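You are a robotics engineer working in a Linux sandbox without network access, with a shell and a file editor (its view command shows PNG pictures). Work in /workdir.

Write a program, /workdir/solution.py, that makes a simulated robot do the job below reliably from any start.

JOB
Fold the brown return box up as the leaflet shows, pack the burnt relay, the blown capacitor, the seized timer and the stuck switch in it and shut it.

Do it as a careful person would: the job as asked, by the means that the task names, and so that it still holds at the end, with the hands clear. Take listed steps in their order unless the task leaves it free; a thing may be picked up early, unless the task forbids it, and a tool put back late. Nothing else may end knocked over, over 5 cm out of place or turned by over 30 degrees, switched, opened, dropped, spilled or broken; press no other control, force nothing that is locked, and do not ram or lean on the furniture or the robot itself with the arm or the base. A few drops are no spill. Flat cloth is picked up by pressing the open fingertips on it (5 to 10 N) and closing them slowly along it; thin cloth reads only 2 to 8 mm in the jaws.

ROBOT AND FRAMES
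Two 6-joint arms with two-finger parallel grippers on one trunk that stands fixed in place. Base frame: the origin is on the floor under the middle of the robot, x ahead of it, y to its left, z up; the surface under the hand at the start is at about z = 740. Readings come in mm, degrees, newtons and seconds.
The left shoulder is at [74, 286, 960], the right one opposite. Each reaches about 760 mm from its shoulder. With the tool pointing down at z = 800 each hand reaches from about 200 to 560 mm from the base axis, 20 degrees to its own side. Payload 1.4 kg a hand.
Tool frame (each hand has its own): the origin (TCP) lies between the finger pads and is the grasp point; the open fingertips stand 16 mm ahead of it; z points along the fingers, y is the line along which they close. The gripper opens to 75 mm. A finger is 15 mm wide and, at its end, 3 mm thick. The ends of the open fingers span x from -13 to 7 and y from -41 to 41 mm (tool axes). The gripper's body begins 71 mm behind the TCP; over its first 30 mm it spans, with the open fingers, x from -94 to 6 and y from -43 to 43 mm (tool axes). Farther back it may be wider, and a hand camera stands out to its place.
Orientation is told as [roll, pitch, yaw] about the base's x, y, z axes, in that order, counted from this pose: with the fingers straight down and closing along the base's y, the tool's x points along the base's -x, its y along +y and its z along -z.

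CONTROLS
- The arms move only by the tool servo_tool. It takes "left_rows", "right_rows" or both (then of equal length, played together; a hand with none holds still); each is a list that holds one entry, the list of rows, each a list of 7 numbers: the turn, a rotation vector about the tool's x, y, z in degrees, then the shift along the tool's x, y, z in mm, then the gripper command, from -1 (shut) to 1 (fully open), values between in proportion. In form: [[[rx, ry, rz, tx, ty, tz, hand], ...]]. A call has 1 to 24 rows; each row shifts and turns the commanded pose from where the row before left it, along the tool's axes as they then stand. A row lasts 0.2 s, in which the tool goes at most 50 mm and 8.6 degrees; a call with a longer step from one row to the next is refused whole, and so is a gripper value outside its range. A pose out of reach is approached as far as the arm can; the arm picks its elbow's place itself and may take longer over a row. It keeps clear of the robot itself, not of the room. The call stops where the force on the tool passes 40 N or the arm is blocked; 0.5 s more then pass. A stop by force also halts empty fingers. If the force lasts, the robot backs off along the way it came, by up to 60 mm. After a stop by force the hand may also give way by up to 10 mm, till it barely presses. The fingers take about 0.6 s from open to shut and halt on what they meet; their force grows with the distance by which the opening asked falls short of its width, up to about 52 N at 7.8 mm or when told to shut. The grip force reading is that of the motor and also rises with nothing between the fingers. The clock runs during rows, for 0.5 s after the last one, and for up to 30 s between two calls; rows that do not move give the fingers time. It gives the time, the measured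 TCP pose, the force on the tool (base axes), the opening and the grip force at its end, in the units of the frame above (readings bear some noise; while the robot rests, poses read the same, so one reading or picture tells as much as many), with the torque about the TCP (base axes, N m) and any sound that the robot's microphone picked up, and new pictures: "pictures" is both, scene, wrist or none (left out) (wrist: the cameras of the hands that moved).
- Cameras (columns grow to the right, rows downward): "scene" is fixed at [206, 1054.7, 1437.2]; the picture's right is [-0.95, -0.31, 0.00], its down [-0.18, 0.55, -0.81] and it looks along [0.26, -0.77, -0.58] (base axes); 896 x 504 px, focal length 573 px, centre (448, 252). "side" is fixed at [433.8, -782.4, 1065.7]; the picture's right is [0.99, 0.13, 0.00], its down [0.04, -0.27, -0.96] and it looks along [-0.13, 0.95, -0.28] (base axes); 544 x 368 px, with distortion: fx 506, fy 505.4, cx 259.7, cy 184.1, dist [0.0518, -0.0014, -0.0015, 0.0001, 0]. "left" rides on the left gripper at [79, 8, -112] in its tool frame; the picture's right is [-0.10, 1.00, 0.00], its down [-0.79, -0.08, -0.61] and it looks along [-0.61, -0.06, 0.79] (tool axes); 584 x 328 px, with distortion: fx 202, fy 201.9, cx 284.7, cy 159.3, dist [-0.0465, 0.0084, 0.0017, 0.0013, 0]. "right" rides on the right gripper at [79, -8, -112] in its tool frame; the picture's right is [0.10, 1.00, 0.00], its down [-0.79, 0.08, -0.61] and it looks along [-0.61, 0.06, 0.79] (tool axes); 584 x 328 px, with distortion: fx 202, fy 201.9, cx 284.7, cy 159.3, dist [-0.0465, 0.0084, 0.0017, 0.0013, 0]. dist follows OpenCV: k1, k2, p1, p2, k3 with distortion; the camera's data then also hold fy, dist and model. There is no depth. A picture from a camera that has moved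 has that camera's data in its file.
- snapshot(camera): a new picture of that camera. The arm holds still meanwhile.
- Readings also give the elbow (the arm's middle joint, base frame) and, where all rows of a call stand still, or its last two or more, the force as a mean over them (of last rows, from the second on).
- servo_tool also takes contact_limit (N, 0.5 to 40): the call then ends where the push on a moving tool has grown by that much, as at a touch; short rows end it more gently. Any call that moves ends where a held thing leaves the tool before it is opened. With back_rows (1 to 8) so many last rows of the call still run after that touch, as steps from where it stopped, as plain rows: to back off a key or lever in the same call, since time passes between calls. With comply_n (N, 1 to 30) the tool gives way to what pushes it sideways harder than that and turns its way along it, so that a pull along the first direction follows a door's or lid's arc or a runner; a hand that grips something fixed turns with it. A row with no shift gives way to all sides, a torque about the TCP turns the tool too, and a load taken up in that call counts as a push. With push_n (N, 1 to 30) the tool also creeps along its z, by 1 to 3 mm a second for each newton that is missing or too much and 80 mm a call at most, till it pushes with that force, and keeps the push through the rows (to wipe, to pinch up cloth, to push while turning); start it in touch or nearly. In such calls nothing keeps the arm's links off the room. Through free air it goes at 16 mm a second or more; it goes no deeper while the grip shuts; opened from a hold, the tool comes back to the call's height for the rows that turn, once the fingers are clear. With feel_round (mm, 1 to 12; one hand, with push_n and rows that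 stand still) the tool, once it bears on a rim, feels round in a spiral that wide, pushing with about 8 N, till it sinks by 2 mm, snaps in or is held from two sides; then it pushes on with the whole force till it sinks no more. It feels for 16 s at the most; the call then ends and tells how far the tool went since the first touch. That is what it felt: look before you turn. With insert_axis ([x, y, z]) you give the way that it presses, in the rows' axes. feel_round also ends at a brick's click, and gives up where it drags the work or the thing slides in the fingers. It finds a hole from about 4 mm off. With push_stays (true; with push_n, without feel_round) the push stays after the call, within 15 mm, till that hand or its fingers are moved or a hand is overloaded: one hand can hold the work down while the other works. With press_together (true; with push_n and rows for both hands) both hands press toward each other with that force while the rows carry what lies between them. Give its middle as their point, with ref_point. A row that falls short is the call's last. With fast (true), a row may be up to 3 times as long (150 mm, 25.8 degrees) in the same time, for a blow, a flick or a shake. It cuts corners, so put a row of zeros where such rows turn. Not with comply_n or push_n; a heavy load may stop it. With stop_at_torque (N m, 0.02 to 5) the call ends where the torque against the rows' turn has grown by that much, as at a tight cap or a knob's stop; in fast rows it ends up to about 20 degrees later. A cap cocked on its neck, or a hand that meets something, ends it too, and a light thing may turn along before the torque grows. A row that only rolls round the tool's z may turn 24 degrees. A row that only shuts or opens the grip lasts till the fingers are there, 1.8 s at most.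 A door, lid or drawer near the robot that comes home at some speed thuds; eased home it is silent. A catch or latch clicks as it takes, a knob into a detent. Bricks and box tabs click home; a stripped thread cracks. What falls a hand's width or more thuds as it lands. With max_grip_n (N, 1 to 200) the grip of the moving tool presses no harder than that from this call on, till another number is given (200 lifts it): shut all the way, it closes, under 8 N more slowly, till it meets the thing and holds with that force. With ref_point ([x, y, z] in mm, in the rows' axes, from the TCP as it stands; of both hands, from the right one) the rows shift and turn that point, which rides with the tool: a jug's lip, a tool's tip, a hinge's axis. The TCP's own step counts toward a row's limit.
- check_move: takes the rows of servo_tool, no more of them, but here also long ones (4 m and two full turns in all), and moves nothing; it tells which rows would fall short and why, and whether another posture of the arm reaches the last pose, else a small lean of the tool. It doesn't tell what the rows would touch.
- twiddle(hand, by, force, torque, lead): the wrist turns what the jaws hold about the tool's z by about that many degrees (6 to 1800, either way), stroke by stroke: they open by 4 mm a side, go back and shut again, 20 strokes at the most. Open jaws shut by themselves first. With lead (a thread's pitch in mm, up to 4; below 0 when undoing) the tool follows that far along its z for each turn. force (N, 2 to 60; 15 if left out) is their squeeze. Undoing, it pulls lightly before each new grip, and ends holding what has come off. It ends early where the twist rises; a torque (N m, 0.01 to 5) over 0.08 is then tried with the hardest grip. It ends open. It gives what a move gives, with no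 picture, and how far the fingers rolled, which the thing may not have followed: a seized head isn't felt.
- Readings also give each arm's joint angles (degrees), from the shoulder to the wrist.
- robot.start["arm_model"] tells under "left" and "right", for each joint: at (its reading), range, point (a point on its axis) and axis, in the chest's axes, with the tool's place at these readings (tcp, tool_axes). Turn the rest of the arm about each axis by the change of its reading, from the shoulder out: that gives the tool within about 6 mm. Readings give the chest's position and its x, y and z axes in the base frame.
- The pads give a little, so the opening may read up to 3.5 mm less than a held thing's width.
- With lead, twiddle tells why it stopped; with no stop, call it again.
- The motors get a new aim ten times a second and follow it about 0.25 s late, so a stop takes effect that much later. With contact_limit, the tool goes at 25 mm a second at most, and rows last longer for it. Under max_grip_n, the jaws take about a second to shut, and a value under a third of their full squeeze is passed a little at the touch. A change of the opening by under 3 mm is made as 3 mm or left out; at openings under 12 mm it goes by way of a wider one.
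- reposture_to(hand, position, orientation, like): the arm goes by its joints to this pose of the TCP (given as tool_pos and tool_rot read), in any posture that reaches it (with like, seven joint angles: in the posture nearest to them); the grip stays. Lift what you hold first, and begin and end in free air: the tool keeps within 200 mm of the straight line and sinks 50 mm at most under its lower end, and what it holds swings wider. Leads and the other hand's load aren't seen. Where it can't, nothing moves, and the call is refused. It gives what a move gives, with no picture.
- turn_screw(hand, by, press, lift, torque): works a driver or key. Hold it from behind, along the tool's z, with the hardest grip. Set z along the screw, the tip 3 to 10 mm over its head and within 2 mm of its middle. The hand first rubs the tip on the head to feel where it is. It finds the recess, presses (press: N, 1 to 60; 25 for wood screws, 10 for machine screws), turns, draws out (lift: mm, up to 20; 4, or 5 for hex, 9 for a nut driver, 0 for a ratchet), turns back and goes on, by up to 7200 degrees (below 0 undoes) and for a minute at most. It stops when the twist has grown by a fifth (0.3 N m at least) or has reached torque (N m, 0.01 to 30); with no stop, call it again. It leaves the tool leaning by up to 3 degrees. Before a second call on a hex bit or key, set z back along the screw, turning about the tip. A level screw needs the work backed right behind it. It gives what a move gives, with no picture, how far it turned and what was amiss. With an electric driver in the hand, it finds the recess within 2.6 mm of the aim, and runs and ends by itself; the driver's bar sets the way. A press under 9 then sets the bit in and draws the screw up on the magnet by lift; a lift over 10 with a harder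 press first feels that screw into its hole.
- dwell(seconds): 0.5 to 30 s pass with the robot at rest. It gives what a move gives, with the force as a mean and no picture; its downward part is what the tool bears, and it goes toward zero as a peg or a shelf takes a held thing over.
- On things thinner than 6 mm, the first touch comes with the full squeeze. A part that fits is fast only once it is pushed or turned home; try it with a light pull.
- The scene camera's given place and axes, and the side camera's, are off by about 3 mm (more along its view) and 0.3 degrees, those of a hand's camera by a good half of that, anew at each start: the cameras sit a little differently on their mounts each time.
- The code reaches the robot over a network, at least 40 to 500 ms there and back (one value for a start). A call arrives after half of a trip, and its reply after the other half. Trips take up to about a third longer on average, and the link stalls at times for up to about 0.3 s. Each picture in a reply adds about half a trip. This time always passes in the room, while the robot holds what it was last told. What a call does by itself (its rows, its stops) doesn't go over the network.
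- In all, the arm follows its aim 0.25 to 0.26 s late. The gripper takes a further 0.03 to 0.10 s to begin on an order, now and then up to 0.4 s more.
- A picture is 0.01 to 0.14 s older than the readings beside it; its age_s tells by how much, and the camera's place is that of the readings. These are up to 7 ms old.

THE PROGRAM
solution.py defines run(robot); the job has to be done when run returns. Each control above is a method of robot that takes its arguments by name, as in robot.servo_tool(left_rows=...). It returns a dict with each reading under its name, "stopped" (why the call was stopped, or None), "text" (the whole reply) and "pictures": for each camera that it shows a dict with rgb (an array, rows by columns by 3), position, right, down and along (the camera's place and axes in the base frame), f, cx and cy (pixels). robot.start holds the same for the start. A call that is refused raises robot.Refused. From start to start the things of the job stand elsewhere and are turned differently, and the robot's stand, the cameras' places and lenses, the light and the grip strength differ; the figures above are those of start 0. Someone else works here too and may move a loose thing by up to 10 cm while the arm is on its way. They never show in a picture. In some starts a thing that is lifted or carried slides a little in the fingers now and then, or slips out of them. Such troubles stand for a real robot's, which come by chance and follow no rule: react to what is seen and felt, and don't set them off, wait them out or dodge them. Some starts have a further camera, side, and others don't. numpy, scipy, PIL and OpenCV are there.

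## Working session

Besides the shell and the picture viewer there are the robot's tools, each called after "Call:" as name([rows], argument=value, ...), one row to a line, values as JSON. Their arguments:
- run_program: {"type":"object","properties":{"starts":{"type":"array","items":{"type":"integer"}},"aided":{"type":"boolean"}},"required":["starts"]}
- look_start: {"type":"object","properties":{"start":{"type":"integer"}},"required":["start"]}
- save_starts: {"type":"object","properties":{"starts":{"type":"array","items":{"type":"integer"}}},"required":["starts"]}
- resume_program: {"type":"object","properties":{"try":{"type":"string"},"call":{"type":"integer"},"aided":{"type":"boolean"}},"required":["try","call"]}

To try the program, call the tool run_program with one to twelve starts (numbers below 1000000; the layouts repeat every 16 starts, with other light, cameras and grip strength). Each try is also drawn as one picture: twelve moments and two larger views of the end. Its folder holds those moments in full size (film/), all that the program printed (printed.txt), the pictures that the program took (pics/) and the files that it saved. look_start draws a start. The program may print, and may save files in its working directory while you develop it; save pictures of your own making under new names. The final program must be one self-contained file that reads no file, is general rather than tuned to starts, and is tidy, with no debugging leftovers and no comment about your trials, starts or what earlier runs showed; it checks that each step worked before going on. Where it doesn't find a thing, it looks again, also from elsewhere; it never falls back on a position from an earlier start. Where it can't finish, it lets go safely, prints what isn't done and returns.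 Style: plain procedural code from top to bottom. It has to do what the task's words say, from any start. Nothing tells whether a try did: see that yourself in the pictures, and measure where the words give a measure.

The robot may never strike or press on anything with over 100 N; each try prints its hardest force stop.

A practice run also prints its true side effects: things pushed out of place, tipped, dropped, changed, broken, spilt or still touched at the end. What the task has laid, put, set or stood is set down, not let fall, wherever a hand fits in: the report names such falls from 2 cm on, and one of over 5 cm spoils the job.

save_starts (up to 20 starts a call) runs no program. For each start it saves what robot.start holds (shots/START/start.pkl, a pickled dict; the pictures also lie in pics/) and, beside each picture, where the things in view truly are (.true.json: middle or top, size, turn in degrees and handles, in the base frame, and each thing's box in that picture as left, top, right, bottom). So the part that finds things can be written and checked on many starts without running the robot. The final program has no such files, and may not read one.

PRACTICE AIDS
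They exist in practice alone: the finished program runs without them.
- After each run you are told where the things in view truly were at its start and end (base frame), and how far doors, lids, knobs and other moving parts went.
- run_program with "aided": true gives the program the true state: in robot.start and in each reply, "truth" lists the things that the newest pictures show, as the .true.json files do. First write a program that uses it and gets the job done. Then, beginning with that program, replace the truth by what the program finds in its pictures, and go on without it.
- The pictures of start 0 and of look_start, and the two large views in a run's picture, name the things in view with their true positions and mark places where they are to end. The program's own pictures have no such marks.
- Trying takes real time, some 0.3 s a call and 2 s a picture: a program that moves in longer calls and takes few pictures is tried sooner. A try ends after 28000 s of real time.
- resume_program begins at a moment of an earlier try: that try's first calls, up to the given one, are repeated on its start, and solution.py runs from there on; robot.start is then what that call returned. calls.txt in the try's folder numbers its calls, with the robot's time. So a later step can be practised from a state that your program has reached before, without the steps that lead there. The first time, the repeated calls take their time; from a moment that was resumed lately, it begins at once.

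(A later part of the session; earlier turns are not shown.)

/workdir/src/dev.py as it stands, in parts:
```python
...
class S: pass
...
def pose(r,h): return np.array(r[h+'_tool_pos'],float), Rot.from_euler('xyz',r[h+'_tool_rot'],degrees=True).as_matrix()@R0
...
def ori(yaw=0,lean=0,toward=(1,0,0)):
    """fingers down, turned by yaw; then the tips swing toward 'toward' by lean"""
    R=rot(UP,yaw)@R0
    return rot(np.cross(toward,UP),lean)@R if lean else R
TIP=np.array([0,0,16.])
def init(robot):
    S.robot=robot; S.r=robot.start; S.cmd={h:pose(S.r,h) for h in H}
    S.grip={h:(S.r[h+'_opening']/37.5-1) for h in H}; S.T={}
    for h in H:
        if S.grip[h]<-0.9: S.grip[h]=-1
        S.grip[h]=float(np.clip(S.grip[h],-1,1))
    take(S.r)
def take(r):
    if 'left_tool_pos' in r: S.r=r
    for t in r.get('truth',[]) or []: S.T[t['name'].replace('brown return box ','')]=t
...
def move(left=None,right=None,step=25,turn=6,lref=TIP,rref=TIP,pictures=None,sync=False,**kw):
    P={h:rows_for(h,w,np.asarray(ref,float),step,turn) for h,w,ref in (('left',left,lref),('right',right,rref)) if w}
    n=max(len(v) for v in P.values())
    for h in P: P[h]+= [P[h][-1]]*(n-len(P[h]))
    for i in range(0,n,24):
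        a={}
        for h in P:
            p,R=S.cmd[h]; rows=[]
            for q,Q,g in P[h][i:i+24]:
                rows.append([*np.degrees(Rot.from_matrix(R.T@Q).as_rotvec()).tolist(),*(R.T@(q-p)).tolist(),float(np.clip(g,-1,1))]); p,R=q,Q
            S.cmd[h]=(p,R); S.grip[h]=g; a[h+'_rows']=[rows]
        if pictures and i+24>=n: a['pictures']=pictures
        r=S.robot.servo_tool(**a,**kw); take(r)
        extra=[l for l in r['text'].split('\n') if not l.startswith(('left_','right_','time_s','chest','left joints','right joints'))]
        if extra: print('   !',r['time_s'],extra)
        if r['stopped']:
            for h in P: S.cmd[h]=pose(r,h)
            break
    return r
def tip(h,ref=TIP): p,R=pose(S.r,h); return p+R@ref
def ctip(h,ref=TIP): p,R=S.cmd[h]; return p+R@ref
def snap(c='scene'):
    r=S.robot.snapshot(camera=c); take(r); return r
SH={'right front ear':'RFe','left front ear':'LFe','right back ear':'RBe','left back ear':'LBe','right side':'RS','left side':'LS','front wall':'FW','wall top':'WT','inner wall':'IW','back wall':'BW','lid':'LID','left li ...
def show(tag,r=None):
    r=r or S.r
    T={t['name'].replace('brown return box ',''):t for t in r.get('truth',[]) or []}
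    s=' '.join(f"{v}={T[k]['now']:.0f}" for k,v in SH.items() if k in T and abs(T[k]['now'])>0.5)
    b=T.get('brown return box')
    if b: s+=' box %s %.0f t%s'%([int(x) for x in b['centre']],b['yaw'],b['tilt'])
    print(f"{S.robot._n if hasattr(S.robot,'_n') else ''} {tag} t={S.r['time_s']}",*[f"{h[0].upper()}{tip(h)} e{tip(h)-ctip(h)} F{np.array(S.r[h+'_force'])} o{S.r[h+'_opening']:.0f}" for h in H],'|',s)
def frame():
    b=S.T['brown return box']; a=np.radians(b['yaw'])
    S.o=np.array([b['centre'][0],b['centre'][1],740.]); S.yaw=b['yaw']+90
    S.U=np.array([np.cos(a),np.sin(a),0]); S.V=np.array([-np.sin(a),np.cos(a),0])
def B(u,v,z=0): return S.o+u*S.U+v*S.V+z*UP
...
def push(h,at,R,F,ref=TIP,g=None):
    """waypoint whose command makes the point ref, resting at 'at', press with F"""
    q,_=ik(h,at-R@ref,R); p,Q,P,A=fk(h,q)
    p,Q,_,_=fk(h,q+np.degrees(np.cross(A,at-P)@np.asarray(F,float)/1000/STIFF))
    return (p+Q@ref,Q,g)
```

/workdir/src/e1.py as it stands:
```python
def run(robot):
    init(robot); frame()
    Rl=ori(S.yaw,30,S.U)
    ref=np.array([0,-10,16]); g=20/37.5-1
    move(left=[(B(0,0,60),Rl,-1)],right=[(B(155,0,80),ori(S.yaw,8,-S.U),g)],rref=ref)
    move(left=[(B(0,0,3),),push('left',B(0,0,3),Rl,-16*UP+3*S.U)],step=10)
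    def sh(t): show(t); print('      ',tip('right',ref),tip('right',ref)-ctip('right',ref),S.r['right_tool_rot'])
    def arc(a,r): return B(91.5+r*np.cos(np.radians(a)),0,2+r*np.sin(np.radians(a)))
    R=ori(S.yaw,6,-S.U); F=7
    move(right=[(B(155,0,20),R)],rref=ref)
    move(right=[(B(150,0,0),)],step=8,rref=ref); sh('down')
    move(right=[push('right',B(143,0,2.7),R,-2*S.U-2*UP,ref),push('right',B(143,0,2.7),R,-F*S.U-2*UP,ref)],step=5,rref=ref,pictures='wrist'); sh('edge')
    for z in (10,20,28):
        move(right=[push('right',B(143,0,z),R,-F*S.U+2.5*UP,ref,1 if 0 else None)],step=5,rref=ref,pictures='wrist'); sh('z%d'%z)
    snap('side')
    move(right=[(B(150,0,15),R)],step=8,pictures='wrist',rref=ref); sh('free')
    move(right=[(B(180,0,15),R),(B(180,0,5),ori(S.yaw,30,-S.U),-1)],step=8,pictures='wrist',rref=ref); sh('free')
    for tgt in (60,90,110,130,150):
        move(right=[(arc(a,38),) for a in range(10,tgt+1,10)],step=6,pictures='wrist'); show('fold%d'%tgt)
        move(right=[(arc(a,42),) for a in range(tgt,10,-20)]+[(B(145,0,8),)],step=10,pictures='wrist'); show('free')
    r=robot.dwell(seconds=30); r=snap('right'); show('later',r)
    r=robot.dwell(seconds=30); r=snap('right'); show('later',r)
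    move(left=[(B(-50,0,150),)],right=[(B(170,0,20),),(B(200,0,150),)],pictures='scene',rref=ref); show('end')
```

Call:
run_program(starts=[4], aided=true)

```text
start 4: the program ran to its end; ended at 135 s after 28 calls; force stops 0; side effects: none; picture: runs/006_start4/film.png
truly, at the start (base frame, mm): brown return box middle [395.0, 129.0, 741.0], turned -90.0 degrees; burnt relay middle [224.0, -179.0, 750.0], turned 71.0 degrees; brown return box inside top [397.0, 129.0, 743.0], turned -90.0 degrees; blown capacitor middle [380.0, -103.0, 750.0], turned -75.0 degrees; seized timer middle [334.0, -288.0, 751.0], turned -14.0 degrees; stuck switch middle [219.0, -88.0, 750.0], turned -77.0 degrees; brown return box front wall middle [289.0, 128.0, 741.0], turned to -0.0 degrees (shut 90.0, open 0.0); brown return box wall top middle [261.0, 128.0, 741.0], turned to -0.0 degrees (shut 90.0, open 0.0); brown return box right front ear middle [289.0, 12.0, 741.0], turned to -0.0 degrees (shut 90.0, open 0.0); brown return box inner wall middle [233.0, 128.0, 741.0], turned to 0.0 degrees (shut 90.0, open 0.0); brown return box right side middle [396.0, 13.0, 741.0], turned to 0.0 degrees (shut 90.0, open 0.0); brown return box left front ear middle [287.0, 244.0, 741.0], turned to -0.0 degrees (shut 90.0, open 0.0); brown return box left side middle [394.0, 245.0, 741.0], turned to 0.0 degrees (shut 90.0, open 0.0); brown return box back wall middle [501.0, 130.0, 741.0], turned to -0.0 degrees (shut 90.0, open 0.0); brown return box right back ear middle [502.0, 14.0, 741.0], turned to 0.0 degrees (shut 90.0, open 0.0); brown return box left back ear middle [500.0, 246.0, 741.0], turned to 0.0 degrees (shut 90.0, open 0.0)
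truly, at the end (base frame, mm): brown return box middle [394.0, 132.0, 742.0], turned -90.0 degrees; burnt relay middle [224.0, -179.0, 750.0], turned 71.0 degrees; brown return box inside top [395.0, 132.0, 743.0], turned -90.0 degrees; blown capacitor middle [380.0, -103.0, 750.0], turned -75.0 degrees; seized timer middle [334.0, -288.0, 751.0], turned -14.0 degrees; stuck switch middle [219.0, -88.0, 750.0], turned -77.0 degrees; brown return box left side middle [393.0, 248.0, 742.0], turned to 0.0 degrees (shut 90.0, open 0.0); brown return box right side middle [394.0, 15.0, 742.0], turned to 0.0 degrees (shut 90.0, open 0.0); brown return box front wall middle [287.0, 131.0, 742.0], turned to -0.0 degrees (shut 90.0, open 0.0); brown return box back wall middle [500.0, 132.0, 741.0], turned to 0.0 degrees (shut 90.0, open 0.0); brown return box left back ear middle [499.0, 248.0, 742.0], turned to 0.0 degrees (shut 90.0, open 0.0); brown return box left front ear middle [286.0, 247.0, 742.0], turned to 0.0 degrees (shut 90.0, open 0.0); brown return box right front ear middle [286.0, 15.0, 742.0], turned to 0.0 degrees (shut 90.0, open 0.0); brown return box right back ear middle [499.0, 16.0, 742.0], turned to 0.0 degrees (shut 90.0, open 0.0); brown return box wall top middle [259.0, 131.0, 741.0], turned to 0.0 degrees (shut 90.0, open 0.0); brown return box inner wall middle [232.0, 131.0, 741.0], turned to 0.0 degrees (shut 90.0, open 0.0)
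truly, parts that move: brown return box front wall turns from 90 (shut) to 0 (open) degrees: -0 at the start, -0 to -0 on the way, -0 at the end; brown return box wall top turns from 90 (shut) to 0 (open) degrees: -0 at the start, -0 to -0 on the way, 0 at the end; brown return box right front ear turns from 90 (shut) to 0 (open) degrees: -0 at the start, -0 to -0 on the way, 0 at the end; brown return box inner wall turns from 90 (shut) to 0 (open) degrees: 0 at the start, 0 to 0 on the way, 0 at the end; brown return box right side turns from 90 (shut) to 0 (open) degrees: 0 at the start, 0 to 0 on the way, 0 at the end; brown return box left front ear turns from 90 (shut) to 0 (open) degrees: -0 at the start, -0 to -0 on the way, 0 at the end; brown return box left side turns from 90 (shut) to 0 (open) degrees: 0 at the start, 0 to 0 on the way, 0 at the end; brown return box back wall turns from 90 (shut) to 0 (open) degrees: -0 at the start, -0 to -0 on the way, 0 at the end
.7 1.6 0. ] o20 |  box [395, 129, 741] -90 t0
       [396.3 -17.2 757.6] [1.3 3.8 2.6] [6.5, -0.2, 0.0]
12 free t=22.4 L[393.5 130.2 740.2] e[ 14.3 -16.8  35.2] F[ 0.1  2.7 14.6] o0 R[395.1 -41.7 749.3] e[ 0.1  0.6 -0.7] F[ 2.1  0.7 -1. ] o0 |  box [395, 129, 741] -90 t0
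       [395.  -50.4 744.5] [ 0.   0.6 -0.5] [29.2, 0.2, -0.3]
13 fold60 t=27.0 L[393.5 130.2 740.2] e[ 14.3 -16.8  35.2] F[-1.1  2.1 15.4] o0 R[393.6  17.8 771.5] e[-1.4 -0.7 -3.4] F[0.1 0.1 0.2] o0 |  box [395, 129, 741] -90 t0
14 free t=29.4 L[393.5 130.2 740.2] e[ 14.3 -16.9  35.2] F[-0.7  2.4 14.7] o0 R[396.1 -14.8 750.7] e[1.1 1.2 2.7] F[ 0.4  0.7 -0.3] o0 |  box [395, 129, 741] -90 t0
15 fold90 t=34.2 L[393.5 130.2 740.2] e[ 14.3 -16.9  35.2] F[-0.9  1.8 15.3] o0 R[396.5  36.5 782.3] e[ 1.5 -1.   2.3] F[ 1.3  0.2 -0.3] o0 |  box [395, 129, 741] -90 t0
16 free t=37.2 L[393.5 130.2 740.2] e[ 14.3 -16.9  35.2] F[ 0.6  2.  14.7] o0 R[397.1 -14.9 750.3] e[2.1 1.1 2.3] F[ 0.  -0.3  0.9] o0 |  box [395, 129, 741] -90 t0
17 fold110 t=42.9 L[393.5 130.1 740.2] e[ 14.3 -17.   35.2] F[-0.4  1.5 14.3] o0 R[396.   48.9 779.7] e[ 1.  -1.5  2. ] F[-1.9 -1.4 -0.1] o0 |  box [395, 129, 741] -90 t0
18 free t=46.3 L[393.5 130.  740.3] e[ 14.3 -17.   35.2] F[ 0.   2.8 14.9] o0 R[396.1 -14.8 750.7] e[1.1 1.2 2.7] F[0.3 0.6 0.5] o0 |  box [395, 129, 741] -90 t0
20 fold130 t=53.5 L[393.5 130.  740.3] e[ 14.3 -17.   35.2] F[-0.1  2.1 14.1] o0 R[394.5  59.7 772. ] e[-0.5 -2.2  0.9] F[-1.3 -0.8  0.6] o0 |  box [395, 129, 741] -90 t0
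21 free t=57.4 L[393.5 130.  740.3] e[ 14.3 -17.   35.2] F[ 0.6  1.7 15.2] o0 R[396.7 -15.3 751. ] e[1.7 0.7 3. ] F[-1.8  0.2  1.4] o0 |  box [395, 129, 741] -90 t0
23 fold150 t=65.4 L[393.5 129.9 740.3] e[ 14.3 -17.1  35.2] F[-0.1  2.2 15.2] o0 R[394.4  68.3 762.5] e[-0.6 -2.1  1.5] F[-0.7 -1.7  1.4] o0 |  box [395, 129, 741] -90 t0
24 free t=69.7 L[393.5 129.9 740.3] e[ 14.3 -17.1  35.2] F[ 0.3  2.8 13.8] o0 R[396.3 -15.  749.7] e[1.3 1.  1.7] F[-0.4  0.6  1.3] o0 |  box [395, 129, 741] -90 t0
26 later t=69.7 L[393.5 129.9 740.3] e[ 14.3 -17.1  35.2] F[ 0.3  2.8 13.8] o0 R[396.3 -15.  749.7] e[1.3 1.  1.7] F[-0.4  0.6  1.3] o0 |  box [395, 129, 741] -90 t0
28 later t=69.7 L[393.5 129.9 740.3] e[ 14.3 -17.1  35.2] F[ 0.3  2.8 13.8] o0 R[396.3 -15.  749.7] e[1.3 1.  1.7] F[-0.4  0.6  1.3] o0 |  box [395, 129, 741] -90 t0
29 end t=134.9 L[392.4 176.4 888.3] e[-2.6 -2.6 -1.7] F[-0.3  0.  -1.3] o0 R[393.5 -62.4 889.8] e[-1.5 -0.1 -5.2] F[0.3 0.3 0.7] o0 |  box [394, 132, 742] -90 t0
```

```bash
cd /workdir; head -18 runs/006_start4/printed.txt | sed 's/L\[.*o0 R/R/' | cut -c1-170
```

```text
5 down t=8.3 R[395.9 -11.2 744.2] e[ 0.9 -0.2  3.2] F[-2.5 -1.6  1.5] o20 |  box [395, 129, 741] -90 t0
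       [395.8 -21.2 743.1] [ 0.8 -0.2  3.1] [6.3, -0.2, -0.2]
6 edge t=11.5 R[395.5  -2.1 745.2] e[ -6.2 -42.2  -6.5] F[-1.  -7.   1.1] o20 |  box [395, 129, 741] -90 t0
       [395.5 -12.  744.1] [ -6.4 -42.5  -5.1] [6.5, 0.3, -0.2]
7 z10 t=13.6 R[402.5  40.4 768.3] e[-1.7 -5.1 -4.9] F[-0.7 -0.3 -0.6] o20 |  box [395, 129, 741] -90 t0
       [402.8  30.7 765.8] [-1.7 -5.2 -4.7] [14.8, -2.2, 0.7]
8 z20 t=15.0 R[403.6  41.3 777.2] e[-0.2 -3.9 -5.8] F[ 0.7  0.3 -0.1] o20 |  box [395, 129, 741] -90 t0
       [403.9  31.6 774.6] [-0.2 -3.9 -5.7] [15.1, -2.5, 0.7]
9 z28 t=16.4 R[403.9  41.8 784. ] e[ 0.4 -3.1 -6.8] F[ 0.4  0.  -1.1] o20 |  box [395, 129, 741] -90 t0
       [404.1  32.2 781.4] [ 0.4 -3.1 -6.7] [15.2, -2.6, 0.6]
11 free t=19.7 R[396.3  -7.3 758.7] e[1.3 3.8 2.7] F[0.7 1.6 0. ] o20 |  box [395, 129, 741] -90 t0
       [396.3 -17.2 757.6] [1.3 3.8 2.6] [6.5, -0.2, 0.0]
12 free t=22.4 R[395.1 -41.7 749.3] e[ 0.1  0.6 -0.7] F[ 2.1  0.7 -1. ] o0 |  box [395, 129, 741] -90 t0
       [395.  -50.4 744.5] [ 0.   0.6 -0.5] [29.2, 0.2, -0.3]
13 fold60 t=27.0 R[393.6  17.8 771.5] e[-1.4 -0.7 -3.4] F[0.1 0.1 0.2] o0 |  box [395, 129, 741] -90 t0
14 free t=29.4 R[396.1 -14.8 750.7] e[1.1 1.2 2.7] F[ 0.4  0.7 -0.3] o0 |  box [395, 129, 741] -90 t0
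15 fold90 t=34.2 R[396.5  36.5 782.3] e[ 1.5 -1.   2.3] F[ 1.3  0.2 -0.3] o0 |  box [395, 129, 741] -90 t0
16 free t=37.2 R[397.1 -14.9 750.3] e[2.1 1.1 2.3] F[ 0.  -0.3  0.9] o0 |  box [395, 129, 741] -90 t0
```

```bash
cd /workdir; sed -i 's|ref=np.array(\[0,-10,16\]); g=20/37.5-1|ref=np.array([0,-37.5,16]); g=1|; s|B(0,0,|B(-25,0,|g; s|for z in (10,20,28):|for z in (4,10,16,22):|' src/e1.py; cat src/dev.py src/e1.py > solution.py
```

```text
(no output)
```

Call:
run_program(starts=[4], aided=true)

```text
start 4: the program ran to its end; ended at 136 s after 29 calls; force stops 0; side effects: none; picture: runs/007_start4/film.png
truly, at the start (base frame, mm): brown return box middle [395.0, 129.0, 741.0], turned -90.0 degrees; burnt relay middle [224.0, -179.0, 750.0], turned 71.0 degrees; brown return box inside top [397.0, 129.0, 743.0], turned -90.0 degrees; blown capacitor middle [380.0, -103.0, 750.0], turned -75.0 degrees; seized timer middle [334.0, -288.0, 751.0], turned -14.0 degrees; stuck switch middle [219.0, -88.0, 750.0], turned -77.0 degrees; brown return box front wall middle [289.0, 128.0, 741.0], turned to -0.0 degrees (shut 90.0, open 0.0); brown return box wall top middle [261.0, 128.0, 741.0], turned to -0.0 degrees (shut 90.0, open 0.0); brown return box right front ear middle [289.0, 12.0, 741.0], turned to -0.0 degrees (shut 90.0, open 0.0); brown return box inner wall middle [233.0, 128.0, 741.0], turned to 0.0 degrees (shut 90.0, open 0.0); brown return box right side middle [396.0, 13.0, 741.0], turned to 0.0 degrees (shut 90.0, open 0.0); brown return box left front ear middle [287.0, 244.0, 741.0], turned to -0.0 degrees (shut 90.0, open 0.0); brown return box left side middle [394.0, 245.0, 741.0], turned to 0.0 degrees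 (shut 90.0, open 0.0); brown return box back wall middle [501.0, 130.0, 741.0], turned to -0.0 degrees (shut 90.0, open 0.0); brown return box right back ear middle [502.0, 14.0, 741.0], turned to 0.0 degrees (shut 90.0, open 0.0); brown return box left back ear middle [500.0, 246.0, 741.0], turned to 0.0 degrees (shut 90.0, open 0.0)
truly, at the end (base frame, mm): brown return box middle [393.0, 132.0, 741.0], turned -90.0 degrees; burnt relay middle [224.0, -179.0, 750.0], turned 71.0 degrees; brown return box inside top [395.0, 132.0, 743.0], turned -90.0 degrees; blown capacitor middle [380.0, -103.0, 750.0], turned -75.0 degrees; seized timer middle [334.0, -288.0, 751.0], turned -14.0 degrees; stuck switch middle [219.0, -88.0, 750.0], turned -77.0 degrees; brown return box left side middle [393.0, 248.0, 742.0], turned to 0.0 degrees (shut 90.0, open 0.0); brown return box right side middle [394.0, 15.0, 742.0], turned to 0.0 degrees (shut 90.0, open 0.0); brown return box back wall middle [500.0, 132.0, 741.0], turned to 0.0 degrees (shut 90.0, open 0.0); brown return box front wall middle [287.0, 131.0, 742.0], turned to 0.0 degrees (shut 90.0, open 0.0); brown return box left back ear middle [499.0, 248.0, 742.0], turned to 0.0 degrees (shut 90.0, open 0.0); brown return box left front ear middle [286.0, 247.0, 742.0], turned to 0.0 degrees (shut 90.0, open 0.0); brown return box right front ear middle [286.0, 15.0, 742.0], turned to 0.0 degrees (shut 90.0, open 0.0); brown return box right back ear middle [499.0, 16.0, 742.0], turned to 0.0 degrees (shut 90.0, open 0.0); brown return box wall top middle [259.0, 131.0, 742.0], turned to 0.0 degrees (shut 90.0, open 0.0); brown return box inner wall middle [232.0, 131.0, 742.0], turned to 0.0 degrees (shut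 90.0, open 0.0)
truly, parts that move: brown return box front wall turns from 90 (shut) to 0 (open) degrees: -0 at the start, -0 to -0 on the way, 0 at the end; brown return box wall top turns from 90 (shut) to 0 (open) degrees: -0 at the start, -0 to -0 on the way, 0 at the end; brown return box right front ear turns from 90 (shut) to 0 (open) degrees: -0 at the start, -0 to -0 on the way, 0 at the end; brown return box inner wall turns from 90 (shut) to 0 (open) degrees: 0 at the start, 0 to 0 on the way, 0 at the end; brown return box right side turns from 90 (shut) to 0 (open) degrees: 0 at the start, 0 to 5.6 on the way, 0 at the end; brown return box left front ear turns from 90 (shut) to 0 (open) degrees: -0 at the start, -0 to -0 on the way, 0 at the end; brown return box left side turns from 90 (shut) to 0 (open) degrees: 0 at the start, 0 to 0 on the way, 0 at the end; brown return box back wall turns from 90 (shut) to 0 (open) degrees: -0 at the start, -0 to -0 on the way, 0 at the end
. ] F[-0.1  0.7  0.5] o75 |  box [395, 129, 741] -89 t0
       [395.6 -16.7 758.5] [0.6 4.3 3.5] [6.7, -0.3, 0.1]
13 free t=23.7 L[392.9 155.  740.1] e[ 12.1 -15.2  33.7] F[-0.3  2.2 15.7] o0 R[393.2 -18.2 761.3] e[-1.8  0.3 -2.5] F[-0.3 -0.7  0.9] o0 |  box [395, 129, 741] -89 t0
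       [393.1 -50.8 742.8] [-1.9  0.2 -2.2] [29.6, 0.3, 0.0]
14 fold60 t=27.5 L[392.9 155.  740.1] e[ 12.1 -15.2  33.7] F[-0.3  2.1 14.6] o0 R[393.3  15.9 770.7] e[-1.7 -2.6 -4.2] F[-0.4 -0.1 -1.1] o0 |  box [395, 129, 741] -89 t0
15 free t=29.9 L[392.9 154.9 740.1] e[ 12.1 -15.3  33.7] F[-0.4  2.6 15.2] o0 R[395.9 -15.2 751.3] e[0.9 0.8 3.3] F[0.1 0.2 0.4] o0 |  box [395, 129, 741] -89 t0
16 fold90 t=34.8 L[392.9 154.9 740. ] e[ 12.1 -15.3  33.6] F[ 1.   1.9 14.5] o0 R[395.8  35.7 781.3] e[ 0.8 -1.8  1.3] F[-1.4 -1.6  0.6] o0 |  box [395, 129, 741] -90 t0
17 free t=37.8 L[392.9 154.9 740. ] e[ 12.1 -15.3  33.6] F[ 0.2  2.9 14.8] o0 R[396.2 -15.2 750.2] e[1.2 0.8 2.2] F[0.5 0.7 0.4] o0 |  box [395, 129, 741] -90 t0
18 fold110 t=43.4 L[392.8 154.8 740. ] e[ 12.  -15.4  33.6] F[ 0.7  2.5 14.1] o0 R[395.2  48.8 778.2] e[ 0.2 -1.7  0.5] F[-2.2 -1.8  0.5] o0 |  box [395, 129, 741] -90 t0
19 free t=46.8 L[392.8 154.8 740. ] e[ 12.  -15.4  33.6] F[ 0.2  2.6 14.6] o0 R[396.  -14.6 750.2] e[1.  1.4 2.2] F[-1.1 -0.3  0.9] o0 |  box [395, 129, 741] -90 t0
21 fold130 t=54.3 L[392.8 154.8 740. ] e[ 12.  -15.4  33.6] F[-0.3  1.1 13.6] o0 R[393.9  59.7 771.7] e[-1.1 -2.2  0.6] F[-2.3 -1.8  0.8] o0 |  box [395, 129, 741] -90 t0
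22 free t=58.1 L[392.8 154.7 740. ] e[ 12.  -15.5  33.6] F[-0.1  2.2 13.6] o0 R[395.9 -15.6 749.9] e[0.9 0.4 1.9] F[0.1 0.3 0.5] o0 |  box [395, 129, 741] -90 t0
24 fold150 t=66.2 L[392.8 154.7 740. ] e[ 12.  -15.5  33.6] F[ 0.6  1.8 14.9] o0 R[394.8  67.9 762.5] e[-0.2 -2.5  1.5] F[-3.  -1.4  1.3] o0 |  box [395, 129, 741] -90 t0
25 free t=70.4 L[392.8 154.7 740. ] e[ 12.  -15.5  33.6] F[-0.2  2.4 14.4] o0 R[396.3 -15.9 750.1] e[1.3 0.1 2.1] F[1.  0.3 0.2] o0 |  box [395, 129, 741] -90 t0
27 later t=70.4 L[392.8 154.7 740. ] e[ 12.  -15.5  33.6] F[-0.2  2.4 14.4] o0 R[396.3 -15.9 750.1] e[1.3 0.1 2.1] F[1.  0.3 0.2] o0 |  box [395, 129, 741] -90 t0
29 later t=70.4 L[392.8 154.7 740. ] e[ 12.  -15.5  33.6] F[-0.2  2.4 14.4] o0 R[396.3 -15.9 750.1] e[1.3 0.1 2.1] F[1.  0.3 0.2] o0 |  box [395, 129, 741] -90 t0
30 end t=135.8 L[392.3 176.6 887.6] e[-2.7 -2.4 -2.4] F[-1.  -0.2 -1. ] o0 R[392.1 -38.8 903.7] e[-2.9 -0.3 -5.1] F[-1.3 -0.3 -1.1] o0 |  box [393, 132, 741] -90 t0
```

```bash
cd /workdir; head -16 runs/007_start4/printed.txt | sed 's/L\[.*o0 R/R/' | cut -c1-170
```

```text
5 down t=8.6 R[393.5  15.3 746.4] e[-1.5 -1.   2.5] F[-1.8 -1.3  1.8] o75 |  box [395, 129, 741] -90 t0
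       [393.4 -22.  742.3] [-1.6 -1.   2.3] [6.2, 0.1, -0.1]
6 edge t=11.8 R[394.   25.2 747.3] e[ -7.3 -45.   -8.5] F[ 1.1 -6.5  1.3] o75 |  box [395, 129, 741] -90 t0
       [393.7 -12.1 743.1] [ -8.3 -46.1  -2.8] [6.4, 0.5, -0.3]
7 z4 t=13.7 R[394.3  24.9 749.3] e[ -8.9 -48.5 -22. ] F[ 2.7 -5.8 -1.1] o75 | RS=1 box [395, 129, 741] -89 t0
       [394.1 -12.3 745.1] [ -9.9 -49.7 -15.8] [6.5, 0.3, -0.3]
8 z10 t=15.1 R[394.2  25.1 752.9] e[ -8.8 -48.  -24.2] F[ 1.3 -5.9 -2. ] o75 | RS=6 box [395, 129, 741] -89 t0
       [394.  -12.1 748.6] [ -9.8 -49.2 -18.1] [6.6, 0.3, -0.3]
9 z16 t=16.5 R[399.4  65.9 774. ] e[-3.3 -7.  -8.9] F[-0.6 -0.5 -1.1] o75 |  box [395, 129, 741] -89 t0
       [400.2  29.5 764.9] [-3.3 -7.4 -7.6] [14.0, -2.0, 0.8]
10 z22 t=17.9 R[402.3  69.  781. ] e[-0.2 -3.6 -7.8] F[ 0.4 -0.9  0.2] o75 |  box [395, 129, 741] -89 t0
       [403.1  32.8 771.3] [-0.1 -3.8 -7.1] [14.9, -2.7, 0.6]
12 free t=21.1 R[395.5  20.6 762.9] e[0.5 4.3 4. ] F[-0.1  0.7  0.5] o75 |  box [395, 129, 741] -89 t0
       [395.6 -16.7 758.5] [0.6 4.3 3.5] [6.7, -0.3, 0.1]
13 free t=23.7 R[393.2 -18.2 761.3] e[-1.8  0.3 -2.5] F[-0.3 -0.7  0.9] o0 |  box [395, 129, 741] -89 t0
       [393.1 -50.8 742.8] [-1.9  0.2 -2.2] [29.6, 0.3, 0.0]
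```

```bash
cd /workdir; cat > src/e1.py <<'E'
def run(robot):
    init(robot); frame()
    Rl=ori(S.yaw,20,S.U)
    ref=np.array([0,37.5,16]); g=1
    R=ori(S.yaw+90,6,S.V); F=5
    move(left=[(B(-40,30,60),Rl,-1)],right=[(B(113,-150,60),R,g)],rref=ref)
    move(left=[(B(-40,30,3),),push('left',B(-40,30,3),Rl,-16*UP+3*S.U)],step=10)
    def sh(t):
        T={t['name'][17:]:t for t in S.r.get('truth',[])}
        print(t,S.r['time_s'],tip('right',ref),tip('right',ref)-ctip('right',ref),np.array(S.r['right_force']),[T[k]['now'] if k in T else None for k in ('right front ear','right side')])
    def arc(a,r): return B(113,-78.4-r*np.cos(np.radians(a)),2+r*np.sin(np.radians(a)))
    def tan(a): return S.V*np.sin(np.radians(a))+UP*np.cos(np.radians(a))
    def rad(a): return S.V*np.cos(np.radians(a))-UP*np.sin(np.radians(a))
    move(right=[(B(113,-146,0),)],step=8,rref=ref); sh('down')
    move(right=[push('right',arc(0,59),R,2*S.V-2*UP,ref),push('right',arc(0,59),R,F*S.V-2*UP,ref)],step=5,rref=ref,pictures='wrist'); sh('edge')
    for a in (4,10,20,30,40,50):
        move(right=[push('right',arc(a,59),R,F*rad(a)+0.8*tan(a),ref)],step=5,rref=ref,pictures='wrist'); sh('a%d'%a)
    snap('side')
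    move(right=[(arc(30,75),R),(arc(5,75),R)],step=8,pictures='wrist',rref=ref); sh('free')
    ref=TIP
    move(right=[(arc(5,75),ori(S.yaw+90,25,S.V),-1)],step=8,pictures='wrist',rref=ref); sh('free')
    for tgt in (70,90,110,130,150,170):
        move(right=[(arc(a,44),) for a in range(10,tgt+1,10)],step=6,pictures='wrist'); sh('fold%d'%tgt)
        move(right=[(arc(a,48),) for a in range(tgt,10,-20)]+[(arc(8,60),)],step=10,pictures='wrist'); sh('free')
    r=robot.dwell(seconds=30); r=snap('right'); take(r); show('later',r)
    r=robot.dwell(seconds=30); r=snap('right'); show('later',r)
    move(left=[(B(-50,0,150),)],right=[(arc(20,80),),(B(200,-100,150),)],pictures='scene',rref=ref); show('end')
E
cat src/dev.py src/e1.py > solution.py
```

```text
(no output)
```

Call:
run_program(starts=[4], aided=true)

```text
start 4: the program ran to its end; ended at 151 s after 33 calls; force stops 0; side effects: return box is still touched; picture: runs/008_start4/film.png
truly, at the start (base frame, mm): brown return box middle [395.0, 129.0, 741.0], turned -90.0 degrees; burnt relay middle [224.0, -179.0, 750.0], turned 71.0 degrees; brown return box inside top [397.0, 129.0, 743.0], turned -90.0 degrees; blown capacitor middle [380.0, -103.0, 750.0], turned -75.0 degrees; seized timer middle [334.0, -288.0, 751.0], turned -14.0 degrees; stuck switch middle [219.0, -88.0, 750.0], turned -77.0 degrees; brown return box front wall middle [289.0, 128.0, 741.0], turned to -0.0 degrees (shut 90.0, open 0.0); brown return box wall top middle [261.0, 128.0, 741.0], turned to -0.0 degrees (shut 90.0, open 0.0); brown return box right front ear middle [289.0, 12.0, 741.0], turned to -0.0 degrees (shut 90.0, open 0.0); brown return box inner wall middle [233.0, 128.0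, 741.0], turned to 0.0 degrees (shut 90.0, open 0.0); brown return box right side middle [396.0, 13.0, 741.0], turned to 0.0 degrees (shut 90.0, open 0.0); brown return box left front ear middle [287.0, 244.0, 741.0], turned to -0.0 degrees (shut 90.0, open 0.0); brown return box left side middle [394.0, 245.0, 741.0], turned to 0.0 degrees (shut 90.0, open 0.0); brown return box back wall middle [501.0, 130.0, 741.0], turned to -0.0 degrees (shut 90.0, open 0.0); brown return box right back ear middle [502.0, 14.0, 741.0], turned to 0.0 degrees (shut 90.0, open 0.0); brown return box left back ear middle [500.0, 246.0, 741.0], turned to 0.0 degrees (shut 90.0, open 0.0)
truly, at the end (base frame, mm): brown return box middle [395.0, 127.0, 741.0], turned -88.0 degrees; burnt relay middle [224.0, -179.0, 750.0], turned 71.0 degrees; brown return box inside top [397.0, 127.0, 743.0], turned -88.0 degrees; blown capacitor middle [380.0, -103.0, 750.0], turned -75.0 degrees; seized timer middle [334.0, -288.0, 751.0], turned -14.0 degrees; stuck switch middle [219.0, -88.0, 750.0], turned -77.0 degrees; brown return box left side middle [391.0, 243.0, 742.0], turned to 0.0 degrees (shut 90.0, open 0.0); brown return box right front ear middle [319.0, 8.0, 771.0], turned to 85.2 degrees (shut 90.0, open 0.0); brown return box back wall middle [502.0, 131.0, 741.0], turned to 0.0 degrees (shut 90.0, open 0.0); brown return box left back ear middle [497.0, 247.0, 742.0], turned to 0.0 degrees (shut 90.0, open 0.0); brown return box inner wall middle [234.0, 121.0, 742.0], turned to 0.0 degrees (shut 90.0, open 0.0); brown return box wall top middle [261.0, 122.0, 742.0], turned to 0.0 degrees (shut 90.0, open 0.0); brown return box front wall middle [289.0, 123.0, 742.0],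 turned to 0.0 degrees (shut 90.0, open 0.0); brown return box left front ear middle [284.0, 239.0, 742.0], turned to 0.0 degrees (shut 90.0, open 0.0); brown return box right side middle [400.0, 11.0, 741.0], turned to 0.0 degrees (shut 90.0, open 0.0); brown return box right back ear middle [505.0, 15.0, 741.0], turned to 0.0 degrees (shut 90.0, open 0.0)
truly, parts that move: brown return box front wall turns from 90 (shut) to 0 (open) degrees: -0 at the start, -0 to -0 on the way, 0 at the end; brown return box wall top turns from 90 (shut) to 0 (open) degrees: -0 at the start, -0 to -0 on the way, 0 at the end; brown return box right front ear turns from 90 (shut) to 0 (open) degrees: -0 at the start, -0 to 158.9 on the way, 85.2 at the end; brown return box inner wall turns from 90 (shut) to 0 (open) degrees: 0 at the start, 0 to 0 on the way, 0 at the end; brown return box right side turns from 90 (shut) to 0 (open) degrees: 0 at the start, 0 to 0 on the way, 0 at the end; brown return box left front ear turns from 90 (shut) to 0 (open) degrees: -0 at the start, -0 to -0 on the way, 0 at the end; brown return box left side turns from 90 (shut) to 0 (open) degrees: 0 at the start, 0 to 0 on the way, 0 at the end; brown return box back wall turns from 90 (shut) to 0 (open) degrees: -0 at the start, -0 to -0 on the way, 0 at the end
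down 9.2 [248.6  18.5 742.7] [-0.4  2.5  2.7] [-1.2 -2.4  0.6] [-0.0, 0.0]
edge 11.9 [262.9  14.  742. ] [-25.7  -9.    0.3] [-2.6  2.2  0.8] [0.2, 0.0]
a4 13.3 [262.7  13.6 742.7] [-27.3 -10.5  -8.4] [-3.2 -0.5  0.1] [0.9, 0.0]
a10 14.5 [263.2  13.8 749.1] [-27.5  -9.9  -6.9] [-3.6 -1.9 -0.7] [6.7, 0.0]
a20 16.0 [266.2  12.4 756.5] [-26.1 -10.6  -7.4] [-3.4 -1.5 -1.4] [14.0, 0.0]
a30 17.4 [269.2  12.  764.3] [-25.6 -10.2  -6.7] [-4.7 -3.3 -0.3] [22.2, 0.0]
a40 18.8 [273.1  12.2 772.3] [-24.9  -9.   -4.8] [-3.8 -1.1  0.4] [30.5, 0.0]
a50 20.2 [279.2  12.2 780.6] [-22.5  -8.   -1.5] [-3.2 -0.1  1.1] [40.3, -0.0]
free 24.2 [244.3  15.7 751.8] [ 2.4 -0.3  3.2] [-0.2  0.3  1. ] [16.8, 0.0]
   ! 26.2 ["right hand out of reach, approached as far as the arm can: row 5 (row 5: the arm would meet the robot's body; short by 3.0 mm and 1.0 degrees)"]
free 26.2 [248.9  14.  748.1] [ 7.  -2.  -0.4] [ 1.4  1.2 -2.2] [13.3, 0.0]
fold70 30.8 [301.1  15.5 777.3] [-0.4 -0.5 -6. ] [-0.2 -0.6 -1.1] [18.3, 0.0]
free 33.4 [260.8  17.4 752.4] [3.6 1.4 2.1] [0.5 0.  0.5] [17.9, 0.0]
fold90 38.2 [313.9  15.3 783.6] [-2.7 -0.7 -2.4] [-0.7 -0.9 -0.4] [78.9, 0.0]
free 41.3 [260.7  18.  752.6] [3.5 2.  2.3] [ 1.2 -0.5  1.1] [39.2, 0.0]
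fold110 46.9 [330.6  15.7 782.1] [-1.1 -0.3 -1.3] [-2.6 -1.1  0.9] [99.2, 0.0]
free 50.3 [259.8  17.9 752.8] [2.6 1.9 2.5] [ 0.4  1.1 -0.3] [50.4, 0.0]
fold130 57.6 [344.2  15.9 775.5] [-0.7 -0.1 -0.2] [-1.7 -1.3  0.9] [118.3, 0.0]
free 61.4 [259.6  18.5 753.4] [2.4 2.5 3.1] [1.  0.6 1.1] [61.8, 0.0]
fold150 69.5 [355.3  16.4 764.9] [0.6 0.4 0.9] [-1.9 -1.1  0.4] [138.6, 0.0]
free 73.7 [260.2  16.8 753.3] [3.  0.8 3. ] [-1.5 -2.7  1.5] [72.8, -0.0]
fold170 82.6 [362.7  17.1 752.7] [2.8 1.1 3. ] [-0.4  0.9  1.5] [158.9, 0.0]
free 87.2 [259.8  18.3 753. ] [2.6 2.3 2.7] [0.2 0.1 0.3] [85.3, 0.0]
31 later t=87.2 L[425.8 166.4 740.1] e[ 15.8 -10.9  33.2] F[ 0.3  1.6 14.5] o0 R[259.8  18.3 753. ] e[2.6 2.3 2.7] F[0.2 0.1 0.3] o0 | RFe=85 box [399, 126, 741] -88 t0
33 later t=87.2 L[425.8 166.4 740.1] e[ 15.8 -10.9  33.2] F[ 0.3  1.6 14.5] o0 R[259.8  18.3 753. ] e[2.6 2.3 2.7] F[0.2 0.1 0.3] o0 | RFe=85 box [399, 126, 741] -88 t0
   ! 151.1 ["right hand out of reach, approached as far as the arm can: row 1 (row 1: the arm would meet the robot's body; short by 3.0 mm and 0.0 degrees)"]
34 end t=151.1 L[423. 167. 742.] e[  28.  -12. -148.] F[ 3.2 -0.6  3.5] o0 R[248.8  13.7 765. ] e[ -46.2   84.7 -125. ] F[ 3.6  3.2 -1.6] o0 | RFe=85 box [396, 127, 741] -88 t0
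```

```bash
cd /workdir; python3 - <<'E'
s=open('src/dev.py').read()
s=s.replace("""        if r['stopped']:
            for h in P: S.cmd[h]=pose(r,h)
            break""","""        for h in P:
            if r['stopped'] or h+' hand out of reach' in r['text']: S.cmd[h]=pose(r,h)
        if r['stopped']: break""")
s+='''
def ang(*names):
    T={SH.get(t['name'][17:]):t for t in S.r.get('truth',[]) or []}
    return ' '.join('%s=%.0f'%(n,T[n]['now']) for n in SH.values() if n in T and (n in names or abs(T[n]['now'])>1.5))
def sh(t,h='right',ref=TIP):
    d=tip(h,ref)-S.o; e=tip(h,ref)-ctip(h,ref); M=np.array([S.U,S.V,UP])
    b=[x for x in S.r.get('truth',[]) or [] if x['name']=='brown return box']
    print(S.robot._n,t,h[0],M@d,'e',M@e,'F',M@np.array(S.r[h+'_force']),'o%.0f'%S.r[h+'_opening'],ang(),*(['box',M@(b[0]['centre']-S.o),b[0]['yaw']+90-S.yaw,b[0]['tilt']] if b else []))
def cs(a): return np.cos(np.radians(a)),np.sin(np.radians(a))
'''
open('src/dev.py','w').write(s)
E
cat > src/e1.py <<'E'
def run(robot):
    init(robot); frame()
    Rl=ori(S.yaw,25,S.U)
    ref=np.array([0,37.5,16]); g=1
    R=ori(S.yaw+90,6,S.V); F=5
    move(left=[(B(-20,20,60),Rl,-1)],right=[(B(113,-150,60),R,g)],rref=ref)
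    move(left=[(B(-20,20,3),),push('left',B(-20,20,3),Rl,-18*UP+3*S.U)],step=10)
    def arc(a,r): return B(113,-78.4-r*np.cos(np.radians(a)),2+r*np.sin(np.radians(a)))
    def tan(a): return S.V*np.sin(np.radians(a))+UP*np.cos(np.radians(a))
    def rad(a): return S.V*np.cos(np.radians(a))-UP*np.sin(np.radians(a))
    move(right=[(B(113,-146,0),)],step=8,rref=ref)
    move(right=[push('right',arc(0,59),R,2*S.V-2*UP,ref),push('right',arc(0,59),R,F*S.V-2*UP,ref)]+[push('right',arc(a,59),R,F*rad(a*.8)+1.2*tan(a),ref) for a in (4,10,20,30,40)],step=5,rref=ref,pictures='wrist'); sh('a',ref=ref)
    R=ori(S.yaw,45,-S.U)
    move(right=[(arc(35,75),)],step=8,rref=ref)
    move(right=[(B(160,-125,40),R,-1),(B(150,-122,4),)],step=15,pictures='wrist'); sh('beside')
    move(right=[(B(125,-122,5),)],step=5,pictures='wrist'); sh('under')
    for v in (-100,-80,-60,-30):
        move(right=[(B(125,v,8),)],step=5,pictures='wrist'); sh('slide')
    snap('side')
    def arc(a,r): return B(91.5+r*cs(a)[0],-20,2+r*cs(a)[1])
    R=ori(S.yaw,25,-S.U)
    for tgt in (90,130,160,180):
        move(right=[(arc(a,38),R) for a in range(30,tgt+1,10)],step=6,pictures='wrist'); sh('fold%d'%tgt)
        if tgt==180:
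            move(right=[push('right',arc(175,38),R,-15*UP)],step=6,pictures='both'); sh('press')
        move(right=[(arc(a,42),) for a in range(tgt,20,-20)]+[(arc(15,50),)],step=10,pictures='wrist'); sh('free')
    R=ori(S.yaw,10,-S.U)
    for tgt in (60,30,0):
        move(right=[(arc(60,70),R),(arc(110,70),),(arc(120,38),)]+[(arc(a,38),) for a in range(110,tgt-1,-10)],step=8,pictures='wrist'); sh('back%d'%tgt)
        move(right=[(arc(a,42),) for a in range(tgt,121,20)]+[(arc(120,70),)],step=10,pictures='wrist'); sh('free')
    move(left=[(B(-50,0,150),)],right=[(B(200,0,150),)],pictures='scene'); sh('end')
E
cat src/dev.py src/e1.py > solution.py
```

```text
(no output)
```

Call:
run_program(starts=[4], aided=true)

```text
start 4: the program ran to its end; ended at 118 s after 34 calls; force stops 0; side effects: none; picture: runs/009_start4/film.png
truly, at the start (base frame, mm): brown return box middle [395.0, 129.0, 741.0], turned -90.0 degrees; burnt relay middle [224.0, -179.0, 750.0], turned 71.0 degrees; brown return box inside top [397.0, 129.0, 743.0], turned -90.0 degrees; blown capacitor middle [380.0, -103.0, 750.0], turned -75.0 degrees; seized timer middle [334.0, -288.0, 751.0], turned -14.0 degrees; stuck switch middle [219.0, -88.0, 750.0], turned -77.0 degrees; brown return box front wall middle [289.0, 128.0, 741.0], turned to -0.0 degrees (shut 90.0, open 0.0); brown return box wall top middle [261.0, 128.0, 741.0], turned to -0.0 degrees (shut 90.0, open 0.0); brown return box right front ear middle [289.0, 12.0, 741.0], turned to -0.0 degrees (shut 90.0, open 0.0); brown return box inner wall middle [233.0, 128.0, 741.0], turned to 0.0 degrees (shut 90.0, open 0.0); brown return box right side middle [396.0, 13.0, 741.0], turned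 to 0.0 degrees (shut 90.0, open 0.0); brown return box left front ear middle [287.0, 244.0, 741.0], turned to -0.0 degrees (shut 90.0, open 0.0); brown return box left side middle [394.0, 245.0, 741.0], turned to 0.0 degrees (shut 90.0, open 0.0); brown return box back wall middle [501.0, 130.0, 741.0], turned to -0.0 degrees (shut 90.0, open 0.0); brown return box right back ear middle [502.0, 14.0, 741.0], turned to 0.0 degrees (shut 90.0, open 0.0); brown return box left back ear middle [500.0, 246.0, 741.0], turned to 0.0 degrees (shut 90.0, open 0.0)
truly, at the end (base frame, mm): brown return box middle [404.0, 137.0, 741.0], turned -85.0 degrees; burnt relay middle [224.0, -179.0, 750.0], turned 71.0 degrees; brown return box inside top [406.0, 137.0, 743.0], turned -85.0 degrees; blown capacitor middle [394.0, -100.0, 750.0], turned -74.0 degrees; seized timer middle [334.0, -288.0, 751.0], turned -14.0 degrees; stuck switch middle [219.0, -88.0, 750.0], turned -77.0 degrees; brown return box left side middle [395.0, 253.0, 742.0], turned to 0.0 degrees (shut 90.0, open 0.0); brown return box right side middle [413.0, 21.0, 742.0], turned to 0.0 degrees (shut 90.0, open 0.0); brown return box front wall middle [298.0, 129.0, 742.0], turned to 0.0 degrees (shut 90.0, open 0.0); brown return box right front ear middle [307.0, 13.0, 749.0], turned to 15.5 degrees (shut 90.0, open 0.0); brown return box back wall middle [510.0, 145.0, 742.0], turned to 0.0 degrees (shut 90.0, open 0.0); brown return box left front ear middle [288.0, 244.0, 742.0], turned to 0.0 degrees (shut 90.0, open 0.0); brown return box left back ear middle [500.0, 261.0, 742.0], turned to 0.0 degrees (shut 90.0, open 0.0); brown return box wall top middle [270.0, 126.0, 742.0], turned to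 -0.0 degrees (shut 90.0, open 0.0); brown return box right back ear middle [518.0, 30.0, 742.0], turned to 0.0 degrees (shut 90.0, open 0.0); brown return box inner wall middle [243.0, 124.0, 742.0], turned to -0.0 degrees (shut 90.0, open 0.0)
truly, parts that move: brown return box front wall turns from 90 (shut) to 0 (open) degrees: -0 at the start, -0 to -0 on the way, 0 at the end; brown return box wall top turns from 90 (shut) to 0 (open) degrees: -0 at the start, -0 to -0 on the way, -0 at the end; brown return box right front ear turns from 90 (shut) to 0 (open) degrees: -0 at the start, -0 to 34.3 on the way, 15.5 at the end; brown return box inner wall turns from 90 (shut) to 0 (open) degrees: 0 at the start, 0 to 0 on the way, -0 at the end; brown return box right side turns from 90 (shut) to 0 (open) degrees: 0 at the start, 0 to 0.4 on the way, 0 at the end; brown return box left front ear turns from 90 (shut) to 0 (open) degrees: -0 at the start, -0 to -0 on the way, 0 at the end; brown return box left side turns from 90 (shut) to 0 (open) degrees: 0 at the start, 0 to 0 on the way, 0 at the end; brown return box back wall turns from 90 (shut) to 0 (open) degrees: -0 at the start, -0 to -0 on the way, 0 at the end
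5 a r [ 114.2 -122.2   35.4] e [  7.6 -29.9  -4.4] F [-0.  -4.9  0.6] o75 RFe=34 box [1. 2. 1.] 1.0 0
7 beside r [ 151.2 -122.7    5.9] e [ 1.2 -0.7  1.9] F [ 0.9 -0.6  1.4] o0 RFe=14 box [1. 2. 1.] 1.0 0
8 under r [ 141.8 -124.     5.3] e [16.8 -2.   0.3] F [15.4 -0.  11.1] o0 RFe=12 box [1. 2. 1.] 1.0 0
9 slide r [ 141.3 -122.9    6.2] e [ 16.3 -22.9  -1.8] F [ 9.6 -4.   7. ] o0 RFe=11 box [0. 3. 1.] 1.0 0
10 slide r [ 141.4 -120.8    7.4] e [ 16.4 -40.8  -0.6] F [ 7.9 -7.3  6.3] o0 RFe=11 box [0. 3. 1.] 1.0 0
11 slide r [ 142.4 -117.8    8.6] e [ 17.4 -57.8   0.6] F [ 8.7 -9.2  6.9] o0 RFe=11 box [-1.  3.  1.] 1.0 0
12 slide r [ 141.2 -103.6    9.5] e [ 16.2 -73.6   1.5] F [  8.  -12.8   8.4] o0 RFe=10 box [-6. 11.  1.] 3.0 0
14 fold90 r [ 91.3 -20.   42.3] e [-0.2  0.   2.3] F [ 0.5 -1.7  0.4] o0 RFe=16 box [-8. 15.  1.] 5.0 0
15 free r [136.8 -18.3  17.8] e [-3.   1.7  2.9] F [ 1.2 -2.4 -0.1] o0 RFe=16 box [-7. 15.  1.] 5.0 0
16 fold130 r [ 67.4 -20.9  33.5] e [ 0.3 -0.9  2.4] F [ 1.8 -1.4  0.7] o0 RFe=16 box [-7. 15.  1.] 5.0 0
17 free r [137.4 -19.8  17.9] e [-2.4  0.2  2.9] F [-1.1  2.1 -1. ] o0 RFe=16 box [-7. 15.  1.] 5.0 0
19 fold160 r [ 57.2 -21.   18.1] e [ 1.4 -1.   3.1] F [ 0.8 -0.6  0.4] o0 RFe=16 box [-7. 15.  1.] 5.0 0
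20 free r [137.1 -20.   16.8] e [-2.7  0.   1.8] F [-0.6 -0.1 -0.4] o0 RFe=16 box [-7. 15.  1.] 5.0 0
22 fold180 r [ 53.5 -21.1   7.7] e [-0.  -1.1  5.7] F [ 1.3 -0.8  1.6] o0 RFe=16 box [-7. 15.  1.] 5.0 0
23 press r [ 56.1 -20.7   3.9] e [-47.5  25.1  57.3] F [ 1.5 -0.9 14.9] o0 RFe=16 box [-7. 15.  1.] 5.0 0
25 free r [138.9 -21.4  13.8] e [-0.9 -1.4 -1.1] F [-1.9  1.8 -1.2] o0 RFe=16 box [-7. 15.  1.] 5.0 0
27 back60 r [108.9 -20.9  33.4] e [-1.6 -0.9 -1.5] F [-1.4  0.7  0.3] o0 RFe=16 box [-7. 15.  1.] 5.0 0
28 free r [ 54.4 -20.   67.4] e [-2.1  0.   4.7] F [ 1.6 -3.4 -0.6] o0 RFe=16 box [-6. 14.  1.] 5.0 0
30 back30 r [122.8 -21.3  21.5] e [-1.6 -1.3  0.5] F [-1.3  1.3 -0.8] o0 RFe=16 box [-6. 14.  1.] 5.0 0
31 free r [ 54.9 -19.8  66. ] e [-1.6  0.2  3.3] F [ 3.1 -4.4 -0.7] o0 RFe=16 box [-6. 14.  1.] 5.0 0
33 back0 r [127.4 -18.8   7.8] e [-2.1  1.2  5.8] F [-0.8  1.1  0.7] o0 RFe=16 box [-6. 14.  1.] 5.0 0
34 free r [ 54.9 -19.6  67.4] e [-1.6  0.4  4.7] F [ 2.8 -2.4 -0.1] o0 RFe=16 box [-6. 14.  1.] 5.0 0
35 end r [198.5   2.  151.8] e [-1.5  2.   1.8] F [-1.1  0.8  0.7] o0 RFe=16 box [-8.  9.  1.] 5.0 0
```

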